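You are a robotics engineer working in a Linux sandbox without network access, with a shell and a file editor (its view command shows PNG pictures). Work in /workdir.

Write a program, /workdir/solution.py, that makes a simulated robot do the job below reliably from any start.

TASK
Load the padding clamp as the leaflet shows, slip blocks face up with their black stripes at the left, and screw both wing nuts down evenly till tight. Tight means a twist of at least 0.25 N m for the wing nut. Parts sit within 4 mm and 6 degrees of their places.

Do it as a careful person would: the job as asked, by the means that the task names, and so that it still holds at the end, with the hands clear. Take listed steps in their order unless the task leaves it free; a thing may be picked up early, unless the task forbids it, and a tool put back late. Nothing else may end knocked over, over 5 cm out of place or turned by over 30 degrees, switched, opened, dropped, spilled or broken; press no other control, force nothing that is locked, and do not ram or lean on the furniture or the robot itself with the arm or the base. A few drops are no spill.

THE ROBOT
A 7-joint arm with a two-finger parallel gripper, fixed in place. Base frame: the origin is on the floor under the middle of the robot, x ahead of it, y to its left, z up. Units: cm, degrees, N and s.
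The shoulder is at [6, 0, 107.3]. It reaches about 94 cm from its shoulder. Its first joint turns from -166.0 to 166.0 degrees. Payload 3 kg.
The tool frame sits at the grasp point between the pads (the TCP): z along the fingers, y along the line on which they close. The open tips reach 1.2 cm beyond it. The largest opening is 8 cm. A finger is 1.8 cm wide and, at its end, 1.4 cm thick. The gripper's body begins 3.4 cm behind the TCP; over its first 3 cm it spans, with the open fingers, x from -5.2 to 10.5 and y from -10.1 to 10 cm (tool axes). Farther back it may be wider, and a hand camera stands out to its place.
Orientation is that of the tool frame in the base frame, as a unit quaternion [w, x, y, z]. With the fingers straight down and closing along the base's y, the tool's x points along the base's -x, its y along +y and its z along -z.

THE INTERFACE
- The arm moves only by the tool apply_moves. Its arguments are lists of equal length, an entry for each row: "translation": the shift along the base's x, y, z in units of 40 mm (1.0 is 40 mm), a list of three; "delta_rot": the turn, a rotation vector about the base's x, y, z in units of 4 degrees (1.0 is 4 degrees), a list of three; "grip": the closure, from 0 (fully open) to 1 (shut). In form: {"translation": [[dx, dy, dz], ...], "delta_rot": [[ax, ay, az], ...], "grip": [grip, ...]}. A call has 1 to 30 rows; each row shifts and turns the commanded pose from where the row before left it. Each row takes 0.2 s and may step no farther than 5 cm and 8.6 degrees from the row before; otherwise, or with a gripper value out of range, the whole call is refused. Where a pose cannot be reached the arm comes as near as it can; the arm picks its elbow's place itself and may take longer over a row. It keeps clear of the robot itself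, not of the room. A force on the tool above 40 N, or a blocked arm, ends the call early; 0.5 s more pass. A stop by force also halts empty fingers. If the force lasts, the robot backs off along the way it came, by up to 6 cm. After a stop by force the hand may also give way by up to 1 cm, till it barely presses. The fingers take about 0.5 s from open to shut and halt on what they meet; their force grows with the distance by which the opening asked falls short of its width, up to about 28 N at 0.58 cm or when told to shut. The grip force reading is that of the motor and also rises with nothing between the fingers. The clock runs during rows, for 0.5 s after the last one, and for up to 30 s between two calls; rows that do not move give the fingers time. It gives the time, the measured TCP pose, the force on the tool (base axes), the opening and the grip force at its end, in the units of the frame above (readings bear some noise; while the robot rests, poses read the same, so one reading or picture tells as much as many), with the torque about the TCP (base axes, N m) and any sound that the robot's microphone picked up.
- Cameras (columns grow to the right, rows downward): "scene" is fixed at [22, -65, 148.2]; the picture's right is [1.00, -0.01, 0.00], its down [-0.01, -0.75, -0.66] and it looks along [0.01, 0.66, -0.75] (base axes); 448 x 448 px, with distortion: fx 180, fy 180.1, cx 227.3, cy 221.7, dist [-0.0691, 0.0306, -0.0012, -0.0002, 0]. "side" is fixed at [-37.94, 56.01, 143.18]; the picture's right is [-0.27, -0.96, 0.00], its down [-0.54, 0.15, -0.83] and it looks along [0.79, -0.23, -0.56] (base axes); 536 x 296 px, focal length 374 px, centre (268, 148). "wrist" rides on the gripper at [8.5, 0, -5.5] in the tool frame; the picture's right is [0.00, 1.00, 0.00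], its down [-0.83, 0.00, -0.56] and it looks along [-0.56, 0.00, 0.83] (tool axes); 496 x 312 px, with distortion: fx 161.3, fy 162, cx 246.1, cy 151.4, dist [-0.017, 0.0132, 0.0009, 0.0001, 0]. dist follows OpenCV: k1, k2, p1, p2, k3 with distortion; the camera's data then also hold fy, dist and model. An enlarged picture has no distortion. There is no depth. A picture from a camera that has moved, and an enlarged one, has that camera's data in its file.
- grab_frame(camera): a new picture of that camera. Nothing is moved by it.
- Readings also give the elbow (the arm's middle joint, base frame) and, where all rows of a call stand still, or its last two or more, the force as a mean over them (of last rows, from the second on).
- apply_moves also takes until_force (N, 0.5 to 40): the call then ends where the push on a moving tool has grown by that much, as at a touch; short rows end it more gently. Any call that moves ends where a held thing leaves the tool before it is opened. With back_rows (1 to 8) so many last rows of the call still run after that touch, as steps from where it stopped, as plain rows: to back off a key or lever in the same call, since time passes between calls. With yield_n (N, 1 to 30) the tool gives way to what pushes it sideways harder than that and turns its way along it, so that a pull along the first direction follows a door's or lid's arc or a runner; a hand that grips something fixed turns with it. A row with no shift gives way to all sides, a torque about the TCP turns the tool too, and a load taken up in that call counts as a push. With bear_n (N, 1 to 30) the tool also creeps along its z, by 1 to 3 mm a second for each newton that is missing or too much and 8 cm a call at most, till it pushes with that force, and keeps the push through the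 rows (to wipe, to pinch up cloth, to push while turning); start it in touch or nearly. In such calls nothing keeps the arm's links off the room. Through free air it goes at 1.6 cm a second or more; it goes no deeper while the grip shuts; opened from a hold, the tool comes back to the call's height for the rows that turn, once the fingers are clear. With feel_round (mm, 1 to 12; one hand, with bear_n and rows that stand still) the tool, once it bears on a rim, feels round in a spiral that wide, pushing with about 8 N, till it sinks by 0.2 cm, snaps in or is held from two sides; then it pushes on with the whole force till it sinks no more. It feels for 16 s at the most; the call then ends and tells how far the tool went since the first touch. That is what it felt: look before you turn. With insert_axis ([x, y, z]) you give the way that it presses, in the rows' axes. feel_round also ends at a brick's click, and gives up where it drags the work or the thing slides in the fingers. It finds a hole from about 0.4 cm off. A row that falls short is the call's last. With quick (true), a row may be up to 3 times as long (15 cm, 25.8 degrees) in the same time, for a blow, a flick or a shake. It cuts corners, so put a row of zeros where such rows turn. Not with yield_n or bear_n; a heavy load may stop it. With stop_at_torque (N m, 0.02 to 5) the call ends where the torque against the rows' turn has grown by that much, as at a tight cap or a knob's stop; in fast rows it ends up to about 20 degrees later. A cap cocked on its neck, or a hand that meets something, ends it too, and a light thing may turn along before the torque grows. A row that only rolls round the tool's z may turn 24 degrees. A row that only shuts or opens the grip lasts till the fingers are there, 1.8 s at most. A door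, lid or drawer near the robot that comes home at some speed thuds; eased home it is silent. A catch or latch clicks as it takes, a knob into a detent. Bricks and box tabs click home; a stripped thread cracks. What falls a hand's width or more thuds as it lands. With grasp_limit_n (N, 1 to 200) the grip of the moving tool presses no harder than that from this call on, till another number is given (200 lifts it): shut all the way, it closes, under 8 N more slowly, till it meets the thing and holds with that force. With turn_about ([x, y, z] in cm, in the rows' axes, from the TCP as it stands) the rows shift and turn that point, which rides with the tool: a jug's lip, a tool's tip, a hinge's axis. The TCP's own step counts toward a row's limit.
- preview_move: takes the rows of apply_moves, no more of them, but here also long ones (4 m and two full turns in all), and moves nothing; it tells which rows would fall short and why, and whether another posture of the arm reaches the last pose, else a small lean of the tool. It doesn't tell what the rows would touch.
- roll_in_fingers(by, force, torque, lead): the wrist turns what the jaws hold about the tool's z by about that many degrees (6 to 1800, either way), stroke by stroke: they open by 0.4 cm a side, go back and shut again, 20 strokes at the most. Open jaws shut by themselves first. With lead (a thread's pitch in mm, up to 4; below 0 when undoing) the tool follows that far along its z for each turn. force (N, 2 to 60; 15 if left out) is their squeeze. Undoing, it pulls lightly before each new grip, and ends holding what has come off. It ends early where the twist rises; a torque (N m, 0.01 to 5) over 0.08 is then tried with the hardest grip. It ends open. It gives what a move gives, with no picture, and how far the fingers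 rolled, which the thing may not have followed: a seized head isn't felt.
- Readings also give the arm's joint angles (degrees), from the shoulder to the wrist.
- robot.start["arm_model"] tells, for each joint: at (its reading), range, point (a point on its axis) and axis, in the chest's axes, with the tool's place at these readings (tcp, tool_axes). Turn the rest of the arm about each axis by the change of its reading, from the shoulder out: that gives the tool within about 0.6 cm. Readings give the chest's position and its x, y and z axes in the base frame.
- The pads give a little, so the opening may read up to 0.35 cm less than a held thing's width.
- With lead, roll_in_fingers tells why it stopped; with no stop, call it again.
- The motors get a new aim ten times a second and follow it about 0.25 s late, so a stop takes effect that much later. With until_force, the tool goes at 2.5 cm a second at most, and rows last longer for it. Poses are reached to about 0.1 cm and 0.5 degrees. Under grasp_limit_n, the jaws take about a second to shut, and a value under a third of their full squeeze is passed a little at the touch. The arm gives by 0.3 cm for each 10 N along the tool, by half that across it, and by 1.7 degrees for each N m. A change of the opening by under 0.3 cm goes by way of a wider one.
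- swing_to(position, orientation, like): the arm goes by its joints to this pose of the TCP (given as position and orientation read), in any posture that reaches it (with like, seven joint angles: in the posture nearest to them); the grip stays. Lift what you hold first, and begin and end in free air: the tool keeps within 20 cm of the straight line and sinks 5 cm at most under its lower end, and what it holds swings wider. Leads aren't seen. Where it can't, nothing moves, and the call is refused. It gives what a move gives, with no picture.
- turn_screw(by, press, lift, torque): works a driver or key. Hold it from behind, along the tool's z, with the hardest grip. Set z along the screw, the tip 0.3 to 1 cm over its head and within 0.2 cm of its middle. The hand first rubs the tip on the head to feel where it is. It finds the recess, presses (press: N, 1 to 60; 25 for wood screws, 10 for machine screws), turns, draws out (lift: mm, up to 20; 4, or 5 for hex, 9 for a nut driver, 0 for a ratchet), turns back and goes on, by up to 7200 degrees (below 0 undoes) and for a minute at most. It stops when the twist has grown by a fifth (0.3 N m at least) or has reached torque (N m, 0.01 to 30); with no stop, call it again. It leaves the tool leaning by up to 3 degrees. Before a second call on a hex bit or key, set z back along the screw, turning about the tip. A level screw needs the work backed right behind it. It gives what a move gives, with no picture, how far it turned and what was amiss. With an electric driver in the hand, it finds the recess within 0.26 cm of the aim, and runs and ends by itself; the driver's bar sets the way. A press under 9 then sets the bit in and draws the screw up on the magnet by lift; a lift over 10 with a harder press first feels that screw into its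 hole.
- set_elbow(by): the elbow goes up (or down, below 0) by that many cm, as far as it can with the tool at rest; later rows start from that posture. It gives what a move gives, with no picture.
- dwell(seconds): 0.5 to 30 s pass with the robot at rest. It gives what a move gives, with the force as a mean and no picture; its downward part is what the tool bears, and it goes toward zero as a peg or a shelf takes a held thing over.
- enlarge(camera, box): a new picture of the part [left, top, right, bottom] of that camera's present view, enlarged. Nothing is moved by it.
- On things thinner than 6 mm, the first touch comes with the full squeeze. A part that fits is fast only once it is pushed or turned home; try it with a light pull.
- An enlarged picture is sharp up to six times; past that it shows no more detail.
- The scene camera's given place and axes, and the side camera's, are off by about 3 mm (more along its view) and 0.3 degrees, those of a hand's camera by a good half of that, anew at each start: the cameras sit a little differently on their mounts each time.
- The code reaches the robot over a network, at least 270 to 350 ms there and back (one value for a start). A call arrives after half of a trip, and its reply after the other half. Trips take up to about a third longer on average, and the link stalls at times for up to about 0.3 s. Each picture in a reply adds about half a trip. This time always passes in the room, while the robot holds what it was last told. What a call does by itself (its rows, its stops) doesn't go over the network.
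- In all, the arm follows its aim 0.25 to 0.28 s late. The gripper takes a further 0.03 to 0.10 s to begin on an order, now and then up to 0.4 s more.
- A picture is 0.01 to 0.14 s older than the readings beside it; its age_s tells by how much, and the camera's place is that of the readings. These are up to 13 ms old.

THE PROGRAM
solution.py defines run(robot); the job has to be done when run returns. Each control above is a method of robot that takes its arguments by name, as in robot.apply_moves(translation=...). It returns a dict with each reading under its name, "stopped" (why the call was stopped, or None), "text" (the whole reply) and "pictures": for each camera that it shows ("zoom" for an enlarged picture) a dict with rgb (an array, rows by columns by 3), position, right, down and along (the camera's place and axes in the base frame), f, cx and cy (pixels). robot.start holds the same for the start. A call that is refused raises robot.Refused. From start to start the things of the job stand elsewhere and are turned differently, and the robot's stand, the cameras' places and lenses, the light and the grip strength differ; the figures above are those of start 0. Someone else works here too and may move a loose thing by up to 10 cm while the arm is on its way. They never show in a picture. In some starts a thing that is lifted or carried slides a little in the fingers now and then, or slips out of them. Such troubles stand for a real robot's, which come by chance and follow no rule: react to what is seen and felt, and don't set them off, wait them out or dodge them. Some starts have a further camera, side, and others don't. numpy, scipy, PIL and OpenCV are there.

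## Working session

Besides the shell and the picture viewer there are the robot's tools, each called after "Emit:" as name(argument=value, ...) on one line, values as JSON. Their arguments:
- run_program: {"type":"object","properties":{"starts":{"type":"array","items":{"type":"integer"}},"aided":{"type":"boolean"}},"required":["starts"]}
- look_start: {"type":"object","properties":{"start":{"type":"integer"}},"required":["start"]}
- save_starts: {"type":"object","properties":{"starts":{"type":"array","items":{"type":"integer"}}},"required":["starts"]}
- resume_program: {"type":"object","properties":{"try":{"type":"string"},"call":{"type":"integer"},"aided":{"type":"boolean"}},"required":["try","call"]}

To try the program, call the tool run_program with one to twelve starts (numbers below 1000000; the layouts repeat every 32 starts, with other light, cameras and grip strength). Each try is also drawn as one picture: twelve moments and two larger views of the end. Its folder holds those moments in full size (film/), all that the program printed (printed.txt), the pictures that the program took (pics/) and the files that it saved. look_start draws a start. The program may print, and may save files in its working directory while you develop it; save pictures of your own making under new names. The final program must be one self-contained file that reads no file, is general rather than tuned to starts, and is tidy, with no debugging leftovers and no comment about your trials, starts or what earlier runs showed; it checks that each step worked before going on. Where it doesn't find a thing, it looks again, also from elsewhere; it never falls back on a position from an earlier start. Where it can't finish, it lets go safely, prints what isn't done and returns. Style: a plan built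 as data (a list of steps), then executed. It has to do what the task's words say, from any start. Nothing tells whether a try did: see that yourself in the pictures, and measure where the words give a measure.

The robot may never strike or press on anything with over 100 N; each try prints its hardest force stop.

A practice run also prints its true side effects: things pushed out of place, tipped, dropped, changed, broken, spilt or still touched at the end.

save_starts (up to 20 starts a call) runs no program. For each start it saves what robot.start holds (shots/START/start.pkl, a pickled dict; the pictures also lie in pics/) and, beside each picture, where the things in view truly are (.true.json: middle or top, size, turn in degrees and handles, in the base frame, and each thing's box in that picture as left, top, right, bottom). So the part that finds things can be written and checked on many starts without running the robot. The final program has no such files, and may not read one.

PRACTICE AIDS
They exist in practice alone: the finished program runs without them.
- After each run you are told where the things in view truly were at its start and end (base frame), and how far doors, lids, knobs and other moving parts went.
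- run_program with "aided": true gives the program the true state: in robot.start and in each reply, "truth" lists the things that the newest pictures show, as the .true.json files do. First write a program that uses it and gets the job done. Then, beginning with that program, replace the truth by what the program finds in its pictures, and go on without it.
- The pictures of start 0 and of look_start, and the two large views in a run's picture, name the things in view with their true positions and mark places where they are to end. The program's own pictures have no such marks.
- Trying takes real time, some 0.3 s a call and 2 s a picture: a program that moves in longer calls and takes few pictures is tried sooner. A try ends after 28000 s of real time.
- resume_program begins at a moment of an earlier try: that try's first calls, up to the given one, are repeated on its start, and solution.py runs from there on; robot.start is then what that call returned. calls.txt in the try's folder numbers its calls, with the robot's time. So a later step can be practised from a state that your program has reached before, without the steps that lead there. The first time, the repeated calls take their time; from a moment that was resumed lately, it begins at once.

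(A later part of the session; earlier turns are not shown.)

```bash
cd /workdir && wc -l src/*.py && cat src/a_geometry.py src/b_things.py
```

```text
  113 src/a_geometry.py
  123 src/b_things.py
  201 src/c_vision.py
  293 src/d_planning.py
  107 src/e_arm.py
  435 src/f_job.py
 1272 total
"""Load the padding clamp and screw both wing nuts down.

Lengths are in cm and angles in degrees. A pose is [x, y, z, yaw, pitch, roll].
Bench frame: origin on the table under the clamp's middle, x to the right, y to the back, z up.
Hand frame: origin at the TCP, z up towards the wrist, y along the jaws, the camera at -x.
A box is the 4 x 4 matrix that maps the cube from -1 to 1 onto it.
"""
from contextlib import suppress
from dataclasses import dataclass, field, replace
from functools import cache
from itertools import islice, product

import cv2
import numpy as np
from numpy.linalg import inv, norm
from scipy.ndimage import gaussian_filter1d
from scipy.spatial.transform import Rotation


class Trouble(Exception):
    """Something did not go as planned."""


# ---------------------------------------------------------------- geometry

def pose(x=0.0, y=0.0, z=0.0, yaw=0.0, pitch=0.0, roll=0.0):
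    return np.array([x, y, z, yaw, pitch, roll], float)


def wrap(angle, near=0.0, period=360.0):
    return (angle - near + period / 2) % period - period / 2 + near


def matrix(poses):
    poses = np.asarray(poses, float)
    flat = poses.reshape(-1, 6)
    frames = np.tile(np.eye(4), (len(flat), 1, 1))
    frames[:, :3, :3] = Rotation.from_euler('ZYX', flat[:, 3:], degrees=True).as_matrix()
    frames[:, :3, 3] = flat[:, :3]
    return frames.reshape(poses.shape[:-1] + (4, 4))


def frame(*values, **named):
    return matrix(pose(*values, **named))


def pose_of(frames, near=0.0):
    flat = frames.reshape(-1, 4, 4)
    turns = flat[:, :3, :3]
    angles = np.degrees([np.arctan2(turns[:, 1, 0], turns[:, 0, 0]),
                         np.arcsin(np.clip(-turns[:, 2, 0], -1, 1)),
                         np.arctan2(turns[:, 2, 1], turns[:, 2, 2])])
    angles[0] = wrap(angles[0], near)
    return np.c_[flat[:, :3, 3], angles.T].reshape(frames.shape[:-2] + (6,))


def moved(by, points):
    return np.asarray(points) @ by[:3, :3].T + by[:3, 3]


def unit(vectors):
    return vectors / np.maximum(norm(vectors, axis=-1, keepdims=True), 1e-9)


def dot(first, second):
    return np.sum(first * second, axis=-1)


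def span(extent):
    """An interval, given by its ends or by its half width about zero."""
    return sorted(extent) if isinstance(extent, tuple) else (-extent, extent)


def boxes(*extents):
    ends = np.array([[span(side) for side in extent] for extent in extents], float)
    result = np.tile(np.eye(4), (len(ends), 1, 1))
    result[:, :3, 3] = ends.mean(-1)
    result[:, range(3), range(3)] = np.diff(ends)[..., 0] / 2
    return result


def grown(solids, margin):
    result = solids.copy()
    result[..., :3, :3] *= 1 + margin / norm(solids[..., :3, :3], axis=-2, keepdims=True)
    return result


def corners(solids):
    return np.concatenate([moved(box, list(product((-1, 1), repeat=3))) for box in solids])


def gaps(first, second):
    """Separation of boxes, pair by pair, along their best separating axis."""
    one, other = (np.swapaxes(box[:, :3, :3], 1, 2) for box in (first, second))
    crossed = np.cross(one[:, :, None], other[:, None, :]).reshape(-1, 9, 3)
    axes = unit(np.concatenate([one, other, crossed], axis=1) + 1e-7)
    apart = np.abs(dot(axes, (first - second)[:, None, :3, 3]))
    for box in (first, second):
        apart -= np.abs(axes @ box[:, :3, :3]).sum(-1)
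    return apart.max(-1)


def hidden(eye, points, solids):
    """Which points have one of the boxes between them and the eye."""
    blocked = np.zeros(len(points), bool)
    targets = points + 0.12 * unit(eye - points)
    for inward in inv(solids):
        start = moved(inward, eye)
        way = moved(inward, targets) - start + 1e-9
        low, high = (-1 - start) / way, (1 - start) / way
        enter, leave = np.minimum(low, high).max(1), np.maximum(low, high).min(1)
        blocked |= (enter < leave) & (enter < 1) & (leave > 0)
    return blocked


# ---------------------------------------------------------------- the things

# Kinds of edge: against the background, bright to the left, a thin dark line, any change.
OUTLINE, STEP, LINE, CREASE = range(4)
TABLE_COLOUR = (190, 187, 190)
PAPER = {'yellow': (222, 222, 138), 'pink': (197, 159, 175),
         'white': (205, 209, 213), 'green': (162, 198, 160)}
LAYER = 1.6
GUIDE_TOP = 9.1
STUD_X, STUD_TOP = 9.8, 11.8
BAR_TOP = 6 * LAYER + 1.4
WING = [(0.85, 1.3), (1.4, 2.05), (1.85, 2.05), (2.07, 1.8), (2.07, 1.2), (1.45, 0.4)]
LEAFLET_FACE = frame(y=7.3, z=0.3, roll=60)


def edges(path, kind, radius=0.0, spacing=0.35):
    """Rows of point, tangent, kind and rounding radius along a path."""
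    rows = []
    for start, end in zip(np.array(path[:-1], float), np.array(path[1:], float)):
        count = max(1, round(norm(end - start) / spacing))
        rows += [[*(start + (end - start) * (i + 0.5) / count), *unit(end - start), kind, radius]
                 for i in range(count)]
    return np.array(rows)


def rectangle(x, y, z):
    (left, right), (front, back) = span(x), span(y)
    return [(left, front, z), (right, front, z), (right, back, z), (left, back, z), (left, front, z)]


def circle(x, radius, z):
    return [(x + radius * np.cos(a), radius * np.sin(a), z) for a in np.linspace(0, 2 * np.pi, 33)]


def outline(solids, radius=0.0):
    """Every edge of the boxes, both ways round; a view picks those that it sees as the outline."""
    sides = [(start, end) for start, end in product(product((-1, 1), repeat=3), repeat=2)
             if np.count_nonzero(np.subtract(start, end)) == 1]
    return np.concatenate([edges(moved(core, side), OUTLINE, radius)
                           for core, side in product(grown(solids, -radius), sides)])


@dataclass(eq=False)
class Shape:
    solids: np.ndarray
    edges: np.ndarray
    top: float = 0.0                            # height of the face that is seen from above
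    paint: list = field(default_factory=list)   # that face as (polygon, colour), from the ground up
    period: float = 180.0                       # the turn after which it looks the same
    twins: list = field(default_factory=list)   # poses that a coarse look does not tell apart


def slab_paint(x, y, colour):
    return [(rectangle(x + 0.9, y + 0.9, 0), TABLE_COLOUR), (rectangle(x, y, 0), colour)]


def slip_block(colour):
    solids, stripe = boxes((7, 2.7, (0, LAYER))), rectangle((-6.4, -5.2), 2.5, LAYER)
    marks = [outline(solids), edges(rectangle(7, 2.7, LAYER), STEP), edges(stripe[::-1], STEP, spacing=0.2)]
    marks += [edges([(-2, y, LAYER), (6.3, y, LAYER)], LINE) for y in (0.24, -0.86, -1.96)]
    paint = [(stripe, (50, 50, 50)),
             (rectangle((-4.15, 1.55), (1.55, 2.25), 0), np.multiply(colour, 0.7)),
             (rectangle((2.9, 6.4), (1.55, 2.25), 0), np.multiply(colour, (1, 0.75, 0.75)))]
    return Shape(solids, np.concatenate(marks), LAYER, slab_paint(7, 2.7, colour) + paint, 360.0,
                 [pose(), pose(-11.6, yaw=180)])


def plank(x, y, height, colour, holes=()):
    solids, rim = boxes((x, y, (0, height))), rectangle(x - 0.04, y - 0.04, height - 0.04)
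    holes = [circle(place, 0.52, height) for place in holes]
    marks = [outline(solids, 0.12), edges(rim, CREASE), *(edges(hole, CREASE) for hole in holes)]
    marks += [edges(end, CREASE, spacing=0.15) for end in (rim[1:3], rim[3:5])]
    paint = slab_paint(x, y, colour) + [(hole, (45, 35, 30)) for hole in holes]
    return Shape(solids, np.concatenate(marks), height, paint, twins=[pose(yaw=yaw) for yaw in (0, -4, 4)])


def wing_edges(placed, profile, faces):
    return [edges(moved(placed, [(side * x, y, z) for x, z in profile]), CREASE, spacing=0.12)
            for side, y in product((-1, 1), faces)]


def wing_nut():
    rims = [edges(circle(0, 0.45, 1.15)[::-1], STEP), edges(circle(0, 0.86, 1.15), CREASE)]
    return Shape(boxes((0.9, 0.9, (0, 1.1)), (2.07, 0.2, (0.3, 2.05))),
                 np.concatenate(rims + wing_edges(np.eye(4), WING[:4], (-0.17, 0.17))),
                 twins=[pose(yaw=yaw) for yaw in range(0, 180, 15)])


def fallen_nut(lean):
    """A wing nut on its side, with its wings towards +y and the tip of one of them on the table."""
    axle = frame(0, -1.03, 0.9, roll=-90)
    placed = axle @ frame(yaw=lean)
    rims = [edges(moved(axle, circle(0, 0.88, z)[19:30]), CREASE) for z in (0, 1.15)]
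    return Shape(placed @ NUT.solids, np.concatenate(rims + wing_edges(placed, WING, [-0.2])), period=360.0,
                 twins=[pose(yaw=yaw) for yaw in range(0, 360, 15)])


def padding_clamp():
    base = boxes((12, 4.5, (0, LAYER)))
    walls = boxes(*[((side * 7.1, side * 7.42), 3.2, (LAYER, GUIDE_TOP)) for side in (-1, 1)],
                  *[((side * 5.6, side * 7.1), (lip * 2.87, lip * 3.22), (LAYER, GUIDE_TOP))
                    for side, lip in product((-1, 1), repeat=2)])
    studs = boxes(*[((x - 0.4, x + 0.4), 0.4, (LAYER, STUD_TOP)) for x in (-STUD_X, STUD_X)])
    return Shape(np.concatenate([base, walls, studs]), np.concatenate([outline(base, 0.28), outline(walls, 0.08)]),
                 LAYER, [(rectangle(13.5, 6, 0), TABLE_COLOUR), (rectangle(12, 4.5, 0), (62, 68, 76))],
                 twins=[pose(0, y, 0, yaw) for y, yaw in product((0, -1.5, 1.5), (0, -6, 6))])


def leaflet():
    card, foot = boxes((21, (0, 30.2), (-0.3, 0))), boxes((21, (7.4, 26.5), (0, 0.3)))
    rim, panel = rectangle(21, (0, 30.2), 0), rectangle((1.0, 19.3), (1.2, 8.05), 0)
    return Shape(np.concatenate([LEAFLET_FACE @ card, foot]),
                 np.concatenate([edges(moved(LEAFLET_FACE, rim), CREASE, spacing=0.8),
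                                 edges(moved(LEAFLET_FACE, panel[::-1]), STEP)]))


BLOCKS = {name: slip_block(colour) for name, colour in PAPER.items()}
BOARD = plank(7, 2.7, LAYER, (175, 143, 98))
BAR = plank(11.6, 1.4, 1.4, (122, 86, 60), (-STUD_X, STUD_X))
NUT, CLAMP, LEAFLET = wing_nut(), padding_clamp(), leaflet()
FALLEN_NUTS = [fallen_nut(-20), fallen_nut(20)]
```

```bash
cd /workdir && cat src/d_planning.py src/e_arm.py
```

```text
# ---------------------------------------------------------------- planning

TABLE_HEIGHT = 76.0
SHOULDER = np.array([6.0, 0.0, 107.3])
JOINT_RANGES = np.array([(-155, 155), (-97, 97), (-155, 155), (32, 171), (-155, 155), (-30, 176), (-206, 116)])
HAND = np.concatenate([
    boxes((2.1, 10.1, (3.4, 11)), ((2, 5.2), 2, (4.4, 8.7)), ((-8.6, -2), 1.3, (7.2, 10.2)),
          (1.5, (4, 10), (11, 13.5)), (4.8, 4.8, (10.7, 28))),
    frame(-9.4, 0, 6.85, pitch=-34) @ boxes((1.35, 1.3, 1.35)),
    frame(yaw=225) @ boxes(((0, 9), 3, (11, 17)))])
BACK_OF_TABLE = boxes((90, (30.5, 80), (0, 26)), ((-56, -39.5), (19, 31), (0, 4.5)))
UNDER_LEAFLET = np.concatenate([LEAFLET_FACE @ boxes((21, (0, 30.2), (-13.5, 0))), LEAFLET.solids[1:]])
NOTHING = np.zeros((0, 4, 4))
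JAW_PLAY = 0.8


@cache
def hand_boxes(opening):
    """Both finger tips, both finger roots, the gripper's body and all that rides on it."""
    fingers = [(width, (side * opening / 2, side * (opening / 2 + thickness)), height)
               for width, thickness, height in ((0.9, 1.4, (-1.2, 1.2)), (1.05, 2.55, (1.1, 3.4)))
               for side in (-1, 1)]
    return np.concatenate([boxes(*fingers), HAND])


def posture(hands):
    """Joint angles, with the elbow up, for hand frames given in the base frame."""
    upper, lower = 32.66, 39.28
    up = hands[:, :3, 2]
    head = hands[:, :3, 3] + 20.7 * up - SHOULDER
    forearm = unit(head * [1, 1, 0])
    for _ in range(8):
        outward = unit(forearm - dot(forearm, up)[:, None] * up)
        wrist = head - 8.8 * outward
        azimuth, slope = np.arctan2(wrist[:, 1], wrist[:, 0]), np.arccos(unit(wrist)[:, 2])
        stretch = np.clip(norm(wrist, axis=1), 7, 71.9)
        above, below = (np.arccos((near ** 2 + stretch ** 2 - far ** 2) / (2 * near * stretch))
                        for near, far in ((upper, lower), (lower, upper)))
        lean, dip = slope - above - np.radians(14.63), slope + below + np.radians(12.13)
        forearm = np.c_[np.cos(azimuth) * np.sin(dip), np.sin(azimuth) * np.sin(dip), np.cos(dip)]
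    hinge, pivot = np.c_[-np.sin(azimuth), np.cos(azimuth), 0 * azimuth], np.cross(up, outward)
    return np.degrees([azimuth, lean, 0 * lean, dip - lean,
                       np.arctan2(dot(np.cross(hinge, pivot), forearm), dot(hinge, pivot)),
                       np.arccos(-dot(forearm, up)),
                       np.arctan2(dot(outward, hands[:, :3, 1]), dot(outward, hands[:, :3, 0]))]).T


def line(start, goal, shift, turn):
    """Poses after `start` up to `goal`, at most `shift` and `turn` apart."""
    change = goal - start
    count = int(max(norm(change[:3]) / shift, np.abs(change[3:]).sum() / turn)) + 1
    return np.linspace(start, goal, count + 1)[1:]


def clearance(frames, solids, obstacles, enough=2.0):
    """For each frame, the least gap between the boxes that ride on it and the obstacles."""
    riders = frames[:, None] @ solids
    sizes = np.abs(riders[:, :, None, :3, :3]).sum(-1) + np.abs(obstacles[:, :3, :3]).sum(-1)
    apart = np.abs(riders[:, :, None, :3, 3] - obstacles[:, :3, 3]) - sizes
    which, rider, obstacle = np.nonzero(apart.max(-1) < enough)
    least = np.full(len(frames), enough)
    np.minimum.at(least, which, gaps(riders[which, rider], obstacles[obstacle]))
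    return least


@dataclass(eq=False)
class Grasp:
    hand: np.ndarray           # the hand's frame in the part's
    width: float
    opening: float
    cost: float
    exact: bool = False        # fit for seating the part, and not only for moving it
    hold: np.ndarray = None    # the hand's frame once the jaws are shut, where that is another

    @property
    def solids(self):
        return hand_boxes(self.opening)


def pinch(hand, opening, gap=0.18):
    """The hand, moved along its fingers till their open tips are just above the table."""
    lowest = corners(hand @ hand_boxes(opening)[:2])[:, 2].min()
    return hand @ frame(z=(gap - lowest) / hand[2, 2])


def slab_grasps(width, offsets, ideal):
    """Grasps across a slab, each at an offset from its middle towards the camera."""
    opening = width + JAW_PLAY
    return [Grasp(pinch(frame(-side * offset, 0, 1.3, 90 - side * 90, pitch), opening), width, opening,
                  abs(offset - ideal) / 5 + abs(pitch - 12) / 30, -1.5 <= offset - ideal <= 3.5 and 0 <= pitch <= 32)
            for side, offset, pitch in product((-1, 1), offsets, (-20, -10, 0, 6, 12, 16, 20, 24, 28, 32, 42))]


def nut_grasps():
    """Grasps on the hub, on both wing tips and on one wing.

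    Those that lean, or in which one finger sweeps the nut to the other, serve to fetch it out of a corner.
    """
    ways = [(1.8, 0, aside, skew, abs(skew) / 20, 9)
            for aside, skew in product((0, -1.3, 1.3, -2.6, 2.6), range(-45, 46, 15))]
    ways += [(4.1, 0, aside, 90 + skew, 0.4 + abs(skew) / 10, 10)
             for aside, skew in product((0, -1.5, 1.5), (-15, -7, 0, 7, 15))]
    ways += [(0.6 + abs(skew) / 25, offset, 0, skew, 1.2 + (skew / 20) ** 2, 18)
             for offset, skew in product((-1.9, 1.9), (-35, -20, 0, 20, 35))]
    leans = list(product(range(-25, 51, 5), [0, *range(-25, -4, 4), *range(5, 26, 4)]))
    grasps = []
    for (width, offset, aside, yaw, cost, fair_roll), side, (pitch, roll) in product(ways, (0, 180), leans):
        cost += abs(aside) / 2.5 + abs(pitch) / 20 + (roll / (fair_roll - abs(aside))) ** 2
        if cost < 6.5:
            opening = width + JAW_PLAY + 2 * abs(aside)
            hold = pinch(frame(offset, 0, 1.3, side + yaw, pitch, roll), opening)
            sweep = frame(*moved(frame(yaw=side + yaw), [0, aside, 0]))
            grasps.append(Grasp(sweep @ hold, width, opening, cost, cost < 1 and pitch == roll == aside == 0, hold))
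    return grasps


def fallen_nut_grasps():
    """Grasps on the wing tips, from which a swing of the hand stands the nut up, and others that only move it."""
    def on_tips(side, lean):
        return pinch(frame(0, 0.55, 0, side * 90, side * lean) @ frame(-0.6 * np.sign(side * lean), 0, 1), 5.0, 0)

    grasps = [Grasp(on_tips(side, lean), 4.0, 5.0, 0, True, pinch(frame(0, 0, 1.3, 90, side * (lean - 65)), 5.0))
              for side, lean in ((1, 35), (1, 45), (-1, 20), (-1, 28))]
    for side, pitch in product((-1, 1), range(-25, 51, 5)):
        grasps.append(Grasp(on_tips(side, side * pitch), 4.0, 5.0, 1.5 + abs(pitch) / 20))
        grasps += [Grasp(pinch(frame(0, -0.2, 1.1, 90 * side - 90 + skew, pitch, roll), 4.2), 1.5, 4.2,
                         abs(skew) / 20 + abs(pitch) / 20 + (roll / 9) ** 2)
                   for skew, roll in product((-30, -15, 0, 15, 30), (-12, -6, 0, 6, 12))]
    return grasps


@cache
def grasps_on(shape):
    if shape in FALLEN_NUTS:
        return fallen_nut_grasps()
    if shape is NUT:
        return nut_grasps()
    if shape is BAR:
        return slab_grasps(2.8, np.r_[-10.8, -10:11, 10.8], 3)
    return slab_grasps(5.4, np.r_[-6:-2, -1.5:3.6:0.25, 4:7], 0)


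@dataclass(eq=False)
class Part:
    name: str
    shape: Shape
    seat: np.ndarray           # where it belongs
    mouth: float               # the height at which it enters the clamp
    rolls: tuple = (0,)        # how it may lean at its seat, to keep the hand off the leaflet
    place: np.ndarray = None   # where it is known to lie
    fallen: Shape = None       # its shape there, if it lies on its side
    seated: bool = False

    @property
    def solids(self):
        return self.place @ (self.fallen or self.shape).solids


def job_parts():
    layers = {**{f'{name} slip block': shape for name, shape in BLOCKS.items()}, 'pressing board': BOARD}
    parts = [Part(name, shape, frame(z=LAYER * level), GUIDE_TOP, (0, 3, 6, 9))
             for level, (name, shape) in enumerate(layers.items(), 1)]
    parts.append(Part('clamp bar', BAR, frame(z=6 * LAYER), STUD_TOP))
    parts += [Part(f'{side} wing nut', NUT, frame(x, 0, STUD_TOP), STUD_TOP)
              for side, x in (('left', -STUD_X), ('right', STUD_X))]
    return {part.name: part for part in parts}


class Bench:
    """What is known of the table, and how the hand can move over it."""

    def __init__(self):
        self.origin = frame(z=TABLE_HEIGHT)
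        self.table = np.eye(4)     # where the clamp stood at first
        self.leaflet = np.eye(4)
        self.parts = job_parts()

    @property
    def fixtures(self):
        return np.concatenate([CLAMP.solids, self.leaflet @ UNDER_LEAFLET])

    @property
    def loose(self):
        """The parts that are known to lie about."""
        return [part for part in self.parts.values() if part.place is not None and not part.seated]

    @property
    def clamp(self):
        """The clamp's shape with what has been put into it."""
        load = [part.solids for part in self.parts.values() if part.seated]
        return replace(CLAMP, solids=np.concatenate([CLAMP.solids, *load]))

    def follow(self, clamp):
        """Move the bench's frame to where the clamp is seen."""
        self.origin, self.table, self.leaflet = self.origin @ clamp, inv(clamp) @ self.table, inv(clamp) @ self.leaflet
        for part in self.loose:
            part.place = inv(clamp) @ part.place

    def solids(self, but=()):
        lying = [part for part in self.parts.values() if part.place is not None and part not in but]
        return np.concatenate([self.fixtures, *(part.solids for part in lying)])

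    def obstacles(self, but=()):
        return np.concatenate([self.solids(but), self.table @ BACK_OF_TABLE])

    def easy_yaw(self, points):
        """The hand's yaw at which the last joint is in the middle of its range."""
        ray = points - moved(inv(self.origin), SHOULDER)
        return wrap(np.degrees(np.arctan2(ray[..., 1], ray[..., 0])), -pose_of(self.origin)[3]) + 45

    def hand_pose(self, hands):
        return pose_of(hands, self.easy_yaw(hands[..., :3, 3]))

    def in_reach(self, poses, spare=0.0):
        joints = posture(self.origin @ matrix(poses))
        joints[:, 6] = wrap(joints[:, 6], self.easy_yaw(poses[:, :3]) - poses[:, 3] - 45)
        return np.all((joints > JOINT_RANGES[:, 0] + spare) & (joints < JOINT_RANGES[:, 1] - spare), axis=1)

    def route(self, start, goal, solids):
        """Poses that lead up, across and down, no higher than is needed."""
        obstacles, middle = self.obstacles(), pose(0, -8, 0, self.easy_yaw(np.zeros(3)))
        if clearance(matrix([goal]), solids, obstacles)[0] < 0.1:
            raise Trouble('the hand has no room where it should go')
        out, home = (end + pose(2 * np.sign(end[0]), -12) for end in (start, goal))
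        detours = [], [out], [home], [middle], [out, middle], [middle, home]
        for lift, detour in product(np.arange(0.6, 40, 2), detours):
            height = min(start[2], goal[2] - 0.6) + lift
            stops = [pose(*stop[:2], max(stop[2], height), *stop[3:]) for stop in (start, *detour, goal)]
            across = np.concatenate([stops[:1], *(line(*leg, 1.5, 6) for leg in zip(stops, stops[1:]))])
            if not self.in_reach(across[min(3, len(across) - 1):]).all():
                continue
            room = clearance(matrix(across), solids, obstacles)
            widening = 0.1 * np.arange(len(room)) - 0.15
            if np.all(room > np.clip(np.minimum(room[0] + widening, room[-1] + widening[::-1]), 0.15, 1.5)):
                return [*stops, goal]
        raise Trouble('the hand finds no way')

    def awkwardness(self, grasps, placed, obstacles, least_room=0.3):
        """The cost of each grasp on a part that lies at `placed`; infinite where it cannot be had."""
        hands = placed @ np.array([grasp.hand for grasp in grasps])
        room = clearance(hands, np.array([grasp.solids for grasp in grasps]), obstacles, 1.2)
        poses = self.hand_pose(hands)
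        possible = (room > least_room) & self.in_reach(poses, 7) & self.in_reach(poses + pose(z=7), 7)
        return np.where(possible, 5 * (1.2 - room) ** 2, np.inf)

    def pick_costs(self, part, grasps, placed):
        return self.awkwardness(grasps, placed, self.obstacles([part])) + [grasp.cost for grasp in grasps]

    def landings(self, part, grasps, yaws=None):
        """For each grasp, the part's frame when it is let go in the clamp, and the cost of that."""
        obstacles = np.array([box for box in self.fixtures if corners([box])[:, 2].max() > part.seat[2, 3] + 0.1])
        ways = list(product(part.rolls, yaws or np.arange(0, 360, part.shape.period)))
        frames = part.seat @ np.array([frame(z=3.5 * np.radians(roll), roll=roll) @ frame(yaw=yaw)
                                       for roll, yaw in ways])
        costs = np.array([self.awkwardness(grasps, placed, obstacles, 0.1) + roll / 5
                          for placed, (roll, _) in zip(frames, ways)])
        return frames[costs.argmin(0)], costs.min(0)

    def seating_costs(self, part):
        """The grasps with which the part can be put in its place, or stood up, and what each costs there."""
        grasps = [grasp for grasp in grasps_on(part.fallen or part.shape) if grasp.exact]
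        costs = np.zeros(len(grasps)) if part.fallen else self.landings(part, grasps)[1]
        if np.isinf(costs.min()):
            raise Trouble(f'the hand has no room to put the {part.name} in')
        good = np.flatnonzero(costs < costs.min() + 2)
        return [grasps[index] for index in good], costs[good] - costs.min()

    def free_spots(self, part, grasp, near):
        """Places on the table, the nearest first, to put the part down and take it anew for the clamp."""
        grasps, costs = self.seating_costs(part)
        spots = matrix([pose(side * x, y, 0, pose_of(near)[3] + yaw) for side, x, y, yaw
                        in product((-1, 1), range(22, 41, 3), range(-11, 9, 3), range(0, 360, 30))])
        rim = spots[:, :3, :3] @ corners(part.shape.solids).T + spots[:, :3, 3:]
        spots = self.table @ spots[(rim[:, 1].min(1) > -14) & (np.abs(rim[:, 0]).max(1) < 45)]
        spots = spots[clearance(spots, part.shape.solids, self.obstacles([part])) > 1.5]
        for spot in sorted(spots, key=lambda spot: norm((spot - near) * [5, 5, 5, 1])):
            if (self.pick_costs(part, [grasp], spot)[0] < grasp.cost + 0.1
                    and min(self.pick_costs(part, grasps, spot) + costs) < 1.5):
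                yield spot

    def choose_grasp(self, part):
        """The best grasp for the part where it lies, and whether it does more than move it to a better spot."""
        any_grasps = grasps_on(part.fallen or part.shape)
        roundabout = self.pick_costs(part, any_grasps, part.place) + 2.5
        if np.isinf(roundabout.min()):
            raise Trouble(f'the hand cannot get at the {part.name}')
        grasps, costs = self.seating_costs(part)
        direct = self.pick_costs(part, grasps, part.place) + costs
        if direct.min() < roundabout.min():
            return grasps[direct.argmin()], True
        return any_grasps[roundabout.argmin()], False


# ---------------------------------------------------------------- moving

TOOL_AXES = np.diag([-1.0, 1.0, -1.0])


class Arm:
    """The robot's controls, in the bench's frame."""

    def __init__(self, robot, bench):
        self.robot, self.bench, self.reading = robot, bench, robot.start
        self.opening = self.width
        self.lens = robot.start['pictures']['wrist']
        camera = np.eye(4)
        camera[:3] = np.transpose([self.lens[key] for key in ('right', 'down', 'along', 'position')])
        self.mount = inv(bench.origin @ self.hand) @ camera

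    @property
    def hand(self):
        hand = frame(*self.reading['position'])
        hand[:3, :3] = Rotation.from_quat(np.roll(self.reading['orientation'], -1)).as_matrix() @ TOOL_AXES
        return inv(self.bench.origin) @ hand

    @property
    def pose(self):
        hand = self.hand
        return pose_of(hand, self.bench.easy_yaw(hand[:3, 3]) - 45 - self.reading['joint angles'][6])

    @property
    def width(self):
        return self.reading['gripper_width']

    def play(self, poses, turning=True, **options):
        """Run through the poses, a row each. Tells whether a stop that was asked for has come."""
        hands = self.bench.origin @ matrix([self.pose, *poses])
        shifts = np.diff(hands[:, :3, 3], axis=0) / 4
        turns = hands[1:, :3, :3] @ np.swapaxes(hands[:-1, :3, :3], 1, 2)
        turns = Rotation.from_matrix(turns).as_rotvec(degrees=True) / 4 * turning
        closure = float(np.clip(1 - self.opening / 8, 0, 1))
        for rows in np.array_split(range(len(poses)), (len(poses) + 29) // 30):
            self.reading = self.robot.apply_moves(translation=shifts[rows].tolist(), delta_rot=turns[rows].tolist(),
                                                  grip=[closure] * len(rows), **options)
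            stop = self.reading['stopped']
            if stop and ('asked' in stop or (self.opening > 0 and 'left the tool' in stop)):
                return True
            if stop:
                raise Trouble(stop)
        return False

    def move(self, *goals, shift=4.0, turn=8.0, **options):
        """Go in straight lines, with a short rest at each goal so that no corner is cut."""
        poses = [self.pose]
        for goal in goals:
            if goal is goals[-1] or norm(goal - poses[-1]) > 0.1:
                poses += [*line(poses[-1], goal, shift, turn), goal, goal]
        turning = np.ptp(poses, axis=0)[3:].max() > 0.25
        stopped = self.play(poses[1:-1], turning, **options)
        if not options and norm((self.pose - goals[-1]) / [1, 1, 1, 4, 4, 4]) > 1:
            raise Trouble('the arm fell short')
        return stopped

    def settle(self, goal):
        """Come down to a pose in small steps, each of which corrects what the last one missed."""
        for height in (0.3, 0.15, 0):
            self.move(goal + pose(z=height))

    def spin(self, yaw, pace, **options):
        """Turn the upright hand on the spot."""
        return self.move(self.pose + pose(yaw=yaw - self.pose[3]), turn=pace, **options)

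    def lower(self, height, force):
        """Go straight down to a height, or to a touch."""
        goal = self.pose
        goal[2] = height
        return self.move(goal, shift=0.4, until_force=force)

    def jaws(self, opening):
        self.opening = opening
        self.play([self.pose] * 2, turning=False)

    def ease_elbow(self):
        """Bring a strayed elbow back up. Needs free air round the hand."""
        if abs(self.reading['joint angles'][2]) > 12:
            joints = posture((self.bench.origin @ self.hand)[None])[0]
            joints[6] = wrap(joints[6], -45)
            with suppress(self.robot.Refused):
                self.reading = self.robot.swing_to(position=self.reading['position'],
                                                   orientation=self.reading['orientation'], like=joints.tolist())

    def look(self, points, blinds):
        """An enlarged picture of the points."""
        camera, lens = self.hand @ self.mount, self.lens
        pixels = View(lens['rgb'], lens['f'], np.array([lens['cx'], lens['cy']]), camera, blinds).pixels(points)
        box = np.clip([pixels.min(0), pixels.max(0)], 0, lens['rgb'].shape[1::-1])
        if min(box[1] - box[0]) < 8:
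            raise Trouble('a thing is out of sight')
        zoom = self.robot.enlarge(camera='wrist', box=box.ravel().tolist())['pictures']['zoom']
        gripper = self.hand @ grown(hand_boxes(self.width)[:5], 0.15)
        return View(np.float32(zoom['rgb']), zoom['f'], np.array([zoom['cx'], zoom['cy']]) - 0.5, camera,
                    np.concatenate([gripper, blinds]))


def viewpoint(target, distance, yaw=90.0, pitch=0.0, bearing=20.0):
    """The hand's pose from which the camera sees the target `bearing` off the fingers' direction."""
    sight = frame(-8.5, 0, 5.5, pitch=-bearing) @ frame(z=-distance)
    return pose(*(target - moved(frame(yaw=yaw, pitch=pitch), sight[:3, 3])), yaw, pitch)
```

```bash
cd /workdir && cat src/f_job.py
```

```text
# ---------------------------------------------------------------- the job

HOME = (0, 2, 0)
STATIONS = [(-31, 2, 0), (31, 2, 0), HOME, (-38, 14, 0), (-16, -4, 0), (16, -4, 0), (38, 14, 0)]
ON_TABLE, IN_JAWS, ANYHOW = pose(2, 2, 0, 15), pose(1, 0.1, 0.5, 1, 8, 1), pose(1, 1, 0.5, 8, 3, 1)
THREAD_PITCH = 0.125
FORK, FORK_OPEN, FORK_LAG, FORK_HEIGHT = 1.9, 5.6, 40.0, 12.5
FREE_RUN = 360 * ((STUD_TOP - BAR_TOP) / THREAD_PITCH - 1.5)
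SNUG, TIGHT, MOST_TWIST = 0.14, 0.45, 1.15


@dataclass
class Screw:
    """A wing nut on its stud."""
    nut: Part
    wings: float          # their yaw
    turned: float         # since the nut met the stud
    drag: float = 0.0     # the twist under which it last ran
    tight: bool = False


class Job:
    def __init__(self, robot):
        self.bench = Bench()
        self.arm = Arm(robot, self.bench)
        self.parts = self.bench.parts
        self.table_hue = None
        self.held = self.grasp = None
        self.screws = {}

    def route(self, goal):
        solids = hand_boxes(max(self.arm.width, self.arm.opening))
        if self.held:
            solids = np.concatenate([solids, inv(self.grasp.hand) @ self.held.shape.solids])
        return self.bench.route(self.arm.pose, goal, solids)

    def go(self, goal):
        self.arm.move(*self.route(goal))

    def mind_elbow(self, limit):
        if abs(self.arm.reading['joint angles'][2]) > limit:
            self.withdraw()
            self.arm.ease_elbow()

    def look_at(self, shape, placed):
        there = [part for part in self.parts.values()
                 if part.place is not None and norm((part.place - placed)[:3, 3]) < 1]
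        return self.arm.look(corners(placed @ grown(shape.solids, 1.5)), self.bench.solids(there))

    def look_over(self, station):
        """A picture of the table round the station, without the parts that are known to lie there."""
        bench = self.bench
        poses = np.array([viewpoint(station, 46, 90, pitch) for pitch in (0, -8, 8, -16, -24)])
        self.go(poses[bench.in_reach(poses, 3).argmax()])
        self.arm.ease_elbow()
        blinds = np.concatenate([bench.solids(), *(grown(part.solids, 0.5) for part in bench.loose)])
        return self.arm.look(corners(frame(*station) @ boxes((24, 23, 0))), blinds)

    # finding things

    def find_clamp(self):
        arm, bench = self.arm, self.bench
        for azimuth in (35, 0, 70, 50, 15, -35, 100, -70):
            bench.origin = frame(z=TABLE_HEIGHT)
            station = pose(*moved(frame(SHOULDER[0], yaw=azimuth), [42, 0, 42]), azimuth)
            arm.move(pose(*arm.pose[:2], 42, *arm.pose[3:]), station)
            ground = matrix(station) @ frame(12, 0, -42)
            with suppress(Trouble):
                view = arm.look(corners(ground @ boxes((30, 44, 0))), NOTHING)
                return self.face_clamp(self.spot_clamp(view, ground[:3, 3], 50))
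        raise Trouble('the clamp and its leaflet are not in sight')

    def spot_clamp(self, view, middle, radius):
        guesses = [spot @ twin for spot in search(view, CLAMP, middle, radius, 1.5) for twin in matrix(CLAMP.twins)]
        placed, agrees = best_fit(view, CLAMP, guesses, ON_TABLE, 1.5)
        if agrees < 0.6:
            raise Trouble('the clamp is not in sight')
        return placed @ frame(yaw=180 * (inv(self.bench.origin @ placed)[1, 3] > 0))

    def face_clamp(self, placed):
        """Take the clamp's frame for the bench's, and make sure of it from the front."""
        arm, bench = self.arm, self.bench
        bench.origin = bench.origin @ placed
        station = bench.hand_pose(matrix(viewpoint(HOME, 46)))
        if not bench.in_reach(station[None])[0]:
            raise Trouble('the clamp is out of reach')
        arm.move(station)
        view = arm.look(corners(boxes((26, (-16, 26), 0))), NOTHING)
        clamp, clamp_agrees = best_fit(view, CLAMP, matrix(CLAMP.twins), ON_TABLE, 1.5)
        view.blinds = np.concatenate([view.blinds, clamp @ CLAMP.solids])
        guesses = [clamp @ frame(x) for x in np.arange(-9, 10, 1.5)]
        card, card_agrees = best_fit(view, LEAFLET, guesses, pose(2, 1, 0, 3), 1.2)
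        if min(clamp_agrees, card_agrees) < 0.6:
            raise Trouble('that is not the clamp with its leaflet')
        self.table_hue = hue(view, spread(boxes((25, (-15, 5), 0))[0]))
        bench.origin, bench.leaflet = bench.origin @ clamp, inv(clamp) @ card

    def measure_clamp(self):
        arm, bench, views = self.arm, self.bench, []
        for sight in ((26, 90, -15), (25, 0, 20), (24, 90, 15, 15), (25, 180, 20), (24, 250, 10, 15)):
            self.go(viewpoint((0, 0, 3), *sight))
            views.append(arm.look(corners(grown(CLAMP.solids, 1)), NOTHING))
        placed, mount, agrees = calibrate(views, bench.clamp)
        if agrees < 0.45:
            raise Trouble('the views of the clamp do not agree')
        bench.follow(placed)
        arm.mount = arm.mount @ mount

    def check_clamp(self):
        """See, past the part in the hand, that the clamp still stands where it was measured."""
        arm, bench = self.arm, self.bench
        blinds = [arm.hand @ inv(self.grasp.hand) @ self.held.shape.solids, *(part.solids for part in bench.loose)]
        view = arm.look(corners(grown(CLAMP.solids, 1)), np.concatenate(blinds))
        placed, agrees = best_fit(view, bench.clamp, [np.eye(4)], pose(0.3, 0.3, 0, 1), 0.6)
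        if agrees < 0.55 or offset(CLAMP, placed, np.eye(4)) > 0.6:
            raise Trouble('the clamp has moved')

    def follow_clamp(self):
        """Look for the clamp where it was, then further round, and measure it anew if it has moved."""
        self.withdraw()
        view = self.arm.look(corners(boxes((26, 18, 0))), self.bench.leaflet @ UNDER_LEAFLET)
        for ticks, least in (([0], 0.6), (np.arange(-10, 11, 2), 0.72)):
            guesses = [frame(x, y) for x, y in product(ticks, repeat=2)]
            placed, agrees = best_fit(view, self.bench.clamp, guesses, ON_TABLE, 1.2)
            if agrees > least:
                break
        else:
            raise Trouble('the clamp is not in sight')
        if offset(CLAMP, placed, np.eye(4)) > 0.45:
            self.bench.follow(placed)
            self.measure_clamp()

    def resembles(self, view, shape, placed, agrees):
        if agrees < 0.6 or not shape.paint:
            return agrees >= 0.6
        expected = self.table_hue + (tones(shape.paint[1][1]) - tones(TABLE_COLOUR))[1:]
        return norm(hue(view, spread(placed @ shape.solids[0])) - expected) < 0.28

    def confirm(self, part, guess, freedom=ON_TABLE):
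        """Look closely where a part should be, and note how it lies. Tells whether it is there."""
        view, small = self.look_at(part.shape, guess), part.shape is NUT
        part.place = part.fallen = None
        for fallen in [None, *FALLEN_NUTS * small]:
            shape = fallen or part.shape
            placed, agrees = best_fit(view, shape, guess @ matrix(shape.twins), freedom, 0.9 if small else 0.6)
            if self.resembles(view, shape, placed, agrees):
                part.place = placed @ frame(yaw=shape.period * (dot(placed[:3, 0], guess[:3, 0]) < 0))
                part.fallen = fallen
                return True
        return False

    def candidates(self, view, shape, station):
        if shape is NUT:
            yield from specks(view, station, 26)
            return
        for spot in search(view, shape, station, 33, 2.5):
            guess, agrees = best_fit(view, shape, spot @ matrix(shape.twins), ON_TABLE, 0.9)
            with suppress(Trouble):
                if self.resembles(view, shape, guess, agrees):
                    yield guess

    def recognise(self, view, part, station):
        for guess in self.candidates(view, part.shape, station):
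            with suppress(Trouble):
                if self.confirm(part, guess):
                    view.blinds = np.concatenate([view.blinds, grown(part.solids, 0.5)])
                    return True
        return False

    def find_parts(self, needed=None):
        """Look for all that is not yet in the clamp."""
        missing = [part for part in self.parts.values() if not part.seated]
        for part in missing:
            part.place = None
        for station in STATIONS:
            with suppress(Trouble):
                view = self.look_over(station)
                missing = [part for part in missing if not self.recognise(view, part, station)]
            if not missing:
                return
        if needed is None or needed in missing:
            raise Trouble(f'the {(needed or missing[0]).name} is not in sight')

    def check_seat(self, part):
        """See whether the part lies where it belongs."""
        part.seated = self.confirm(part, part.seat, ANYHOW) and offset(part.shape, part.place, part.seat) < 0.6

    # handling parts

    def hover(self, part):
        """Go over the part, see exactly how it lies, and settle on a grasp."""
        bench = self.bench
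        for _ in range(3):
            (grasp, direct), upright = bench.choose_grasp(part), not part.fallen
            self.go(bench.hand_pose(part.place @ grasp.hand) + pose(z=7))
            if not self.confirm(part, part.place):
                raise Trouble(f'the {part.name} is no longer where it was')
            if upright == (not part.fallen) and np.isfinite(bench.pick_costs(part, [grasp], part.place)[0]):
                return grasp, direct
        raise Trouble(f'the hand cannot get at the {part.name}')

    def pick(self, part):
        """Take the part from where it lies. Tells whether the grasp serves for seating it."""
        arm, (grasp, direct) = self.arm, self.hover(part)
        goal = self.bench.hand_pose(part.place @ grasp.hand)
        arm.opening = grasp.opening
        arm.move(goal + pose(z=4))
        if not arm.move(goal + pose(z=0.5), shift=0.5, until_force=4):
            arm.move(goal, shift=0.25, until_force=4)
        if arm.pose[2] > goal[2] + 0.3:
            raise Trouble(f'the fingers met something above the {part.name}')
        hold = inv(part.place) @ arm.hand if grasp.hold is None else grasp.hold
        arm.jaws(0)
        if arm.width < 0.15 or (abs(arm.width - grasp.width) > 0.4 and (direct or part.shape is not NUT)):
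            raise Trouble(f'the fingers missed the {part.name}')
        self.held, self.grasp = part, replace(grasp, hand=hold, opening=max(grasp.width, arm.width) + JAW_PLAY)
        part.place = None
        return direct

    def let_go(self):
        arm = self.arm
        if self.held:
            self.held.place = arm.hand @ inv(self.grasp.hand)
        arm.jaws(self.grasp.opening if self.held else arm.width + JAW_PLAY)
        self.held = None
        arm.move(arm.pose + pose(z=max(6, 14 - arm.pose[2]) if norm(arm.pose[:2]) < 12 else 6))
        arm.jaws(8)

    def put_down(self, height):
        part, bench = self.held, self.bench
        choices = []
        for spot in islice(bench.free_spots(part, self.grasp, self.arm.hand @ inv(self.grasp.hand)), 15):
            with suppress(Trouble):
                choices.append((spot, self.route(bench.hand_pose(spot @ self.grasp.hand) + pose(z=height))))
        if not choices:
            raise Trouble(f'there is no room to put the {part.name} down')
        spot, route = min(choices, key=lambda choice: round(np.max(choice[1], axis=0)[2]))
        self.arm.move(*route, shift=2.5)
        self.arm.lower(route[-1][2] - height - 0.1, 3)
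        self.let_go()
        part.place = spot

    def fetch(self, part):
        """Take the part so that it can be seated, by way of a free spot where need be."""
        self.mind_elbow(20)
        for _ in range(4):
            if not self.pick(part):
                self.put_down(0.6)
            elif part.fallen:
                part.fallen = None
                self.arm.move(self.arm.pose + pose(z=3))
                self.put_down(2.5)
            else:
                return
        raise Trouble(f'no good hold on the {part.name}')

    def gauge_hold(self):
        """See how the part sits in the fingers."""
        part, hand = self.held, self.arm.hand
        expected = hand @ inv(self.grasp.hand)
        view = self.look_at(part.shape, expected)
        slides = [pose(x, pitch=pitch) for x, pitch in product((0, -0.8, 0.8), (0, -10, 10))]
        placed, agrees = best_fit(view, part.shape, hand @ matrix(slides) @ inv(self.grasp.hand), IN_JAWS, 0.5)
        if agrees < 0.5:
            raise Trouble(f'the {part.name} does not sit in the fingers as it should')
        self.grasp.hand = inv(placed) @ hand

    def insert(self):
        """Let the held slab down into the clamp."""
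        arm, bench, part = self.arm, self.bench, self.held
        for force in (6, 6, 10, 10):
            (landing,), _ = bench.landings(part, [self.grasp])
            mouth = frame(z=part.mouth, yaw=pose_of(landing)[3])
            self.go(bench.hand_pose(mouth @ self.grasp.hand) + pose(z=STUD_TOP + 1.7 - part.mouth))
            self.gauge_hold()
            self.check_clamp()
            (landing,), (cost,) = bench.landings(part, [self.grasp], [pose_of(mouth)[3]])
            if np.isinf(cost):
                raise Trouble(f'the {part.name} has slid too far in the fingers')
            entry, end = (bench.hand_pose(placed @ self.grasp.hand) for placed in (mouth, landing))
            arm.settle(entry + pose(z=0.5))
            arm.move(entry - pose(z=0.8), end - pose(z=0.1), shift=0.4, turn=1, until_force=force)
            if arm.pose[2] < end[2] + 0.3:
                return
        raise Trouble(f'the {part.name} does not go in')

    def lay_in(self, name):
        part = self.parts[name]
        if part.place is None:
            self.go(viewpoint(part.seat[:3, 3], 24, 90, 15, 15))
            self.check_seat(part)
            if part.seated:
                return
        if part.place is None:
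            self.find_parts(part)
        self.fetch(part)
        self.insert()
        self.let_go()
        self.check_seat(part)
        if not part.seated:
            raise Trouble(f'the {name} does not lie in its place')

    # the wing nuts

    def start_nut(self, name):
        arm, nut = self.arm, self.parts[name]
        if nut.place is None:
            self.find_parts(nut)
        for other in self.bench.loose:
            if other.shape is NUT and other.place[1, 3] < nut.place[1, 3]:
                nut.place, nut.fallen, other.place, other.fallen = other.place, other.fallen, nut.place, nut.fallen
        self.fetch(nut)
        hold = pose_of(self.grasp.hand)
        start = pose(*nut.seat[:3, 3], self.bench.easy_yaw(nut.seat[:3, 3]) + 135) + pose(z=hold[2])
        self.go(start + pose(z=2))
        self.check_clamp()
        arm.settle(start + pose(z=1))
        if not arm.lower(start[2] - 0.6, 4):
            raise Trouble(f'the {name} did not meet its stud')
        arm.move(arm.pose - pose(yaw=270), turn=10, bear_n=4, stop_at_torque=0.25)
        end = arm.pose
        if not arm.move(end + pose(z=0.8), shift=0.1, until_force=4):
            raise Trouble(f'the {name} did not take the thread')
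        self.screws[name] = Screw(nut, end[3] - hold[3], start[3] - end[3])
        nut.seated, nut.place, self.held = True, nut.seat, None
        arm.jaws(FORK_OPEN)

    def fork(self, screw):
        """Set the fingers on either side of the hub, where a turn of the hand drives the wings."""
        arm, stud = self.arm, screw.nut.seat[:3, 3]
        arm.opening = FORK_OPEN
        if norm(arm.pose[:3] - [*stud[:2], FORK_HEIGHT]) > 1:
            self.mind_elbow(60)
            above = pose(*stud[:2], FORK_HEIGHT + 4, arm.pose[3])
            self.go(above)
            if arm.move(above - pose(z=3.7), shift=0.5, until_force=5):
                raise Trouble(f'the fingers met something beside the {screw.nut.name}')
        for skew in (15, 105):
            start = pose(*stud[:2], FORK_HEIGHT, wrap(screw.wings - skew, self.bench.easy_yaw(stud) + 50, 180))
            arm.spin(start[3], 20)
            arm.move(start + pose(z=0.15 * (abs(arm.pose[2] - FORK_HEIGHT) < 0.1)))
            arm.jaws(FORK)
            if arm.width < FORK + 0.5:
                return start
            arm.jaws(FORK_OPEN)
        raise Trouble(f'the fingers do not close round the {screw.nut.name}')

    def stroke(self, screw):
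        """Turn a nut on: briskly while it is clear of the bar, then slowly and by feel."""
        arm, start = self.arm, self.fork(screw)
        angle, pace = (205, 12) if screw.turned < FREE_RUN else (205, 3) if screw.drag < SNUG else (115, 2)
        goal = max(start[3] - angle, self.bench.easy_yaw(start[:3]) - 145)
        while not screw.tight and arm.pose[3] > goal + 5:
            if arm.spin(goal, pace, stop_at_torque=0.2):
                screw.tight = self.pull_up(screw)
                goal, pace = max(goal, arm.pose[3] - 60), 2
            if not screw.tight:
                screw.drag = arm.reading['ft_torque'][2]
        screw.wings = arm.pose[3] + FORK_LAG
        screw.turned += start[3] + 15 - screw.wings
        arm.jaws(FORK_OPEN)

    def pull_up(self, screw):
        """Go on by small steps. Tells whether the twist soars, as it does on a tight nut."""
        for _ in range(6):
            self.arm.spin(self.arm.pose[3] - 2, 2.5)
            if self.arm.reading['ft_torque'][2] > min(screw.drag + TIGHT, MOST_TWIST):
                return True
        return False

    def screw_down(self):
        """Always turn the nut that is behind, till both are tight."""
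        while loose := [screw for screw in self.screws.values() if not screw.tight]:
            screw = min(loose, key=lambda screw: (max(screw.drag, SNUG),
                                                  screw.turned - 30 * np.sign(screw.nut.seat[0, 3] * self.arm.pose[0])))
            if screw.turned > 2 * FREE_RUN:
                raise Trouble(f'the {screw.nut.name} does not get tight')
            self.stroke(screw)

    # after trouble, and at the end

    def recover(self):
        """Free the hand, forget where loose parts lay, and make sure of the clamp."""
        self.arm.jaws(self.arm.opening)
        if self.held and self.arm.width > 0.15:
            with suppress(Trouble):
                self.put_down(2.5)
        self.let_go()
        for part in self.bench.loose:
            part.place = None
        self.follow_clamp()

    def withdraw(self):
        self.go(viewpoint(HOME, 46))


PLAN = [
    ('find the clamp and its leaflet', Job.find_clamp),
    ('measure the clamp', Job.measure_clamp),
    ('find the parts', Job.find_parts),
    ('lay in the yellow slip block', Job.lay_in, 'yellow slip block'),
    ('lay in the pink slip block', Job.lay_in, 'pink slip block'),
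    ('lay in the white slip block', Job.lay_in, 'white slip block'),
    ('lay in the green slip block', Job.lay_in, 'green slip block'),
    ('lay on the pressing board', Job.lay_in, 'pressing board'),
    ('put the clamp bar over the studs', Job.lay_in, 'clamp bar'),
    ('start the right wing nut', Job.start_nut, 'right wing nut'),
    ('start the left wing nut', Job.start_nut, 'left wing nut'),
    ('screw both wing nuts down evenly till tight', Job.screw_down),
    ('take the hand away', Job.withdraw),
]
ATTEMPTS = 8


def attempt(job, action, *arguments):
    for _ in range(ATTEMPTS):
        try:
            action(job, *arguments)
            return True
        except (Trouble, job.arm.robot.Refused) as trouble:
            print(f'Trouble: {trouble}')
            with suppress(Trouble, job.arm.robot.Refused):
                job.recover()
    return False


def run(robot):
    job = Job(robot)
    for index, (_, *step) in enumerate(PLAN):
        if not attempt(job, *step):
            print('Not done: ' + '; '.join(title for title, *_ in PLAN[index:]))
            return
    print('The clamp is loaded and both wing nuts are tight.')
```

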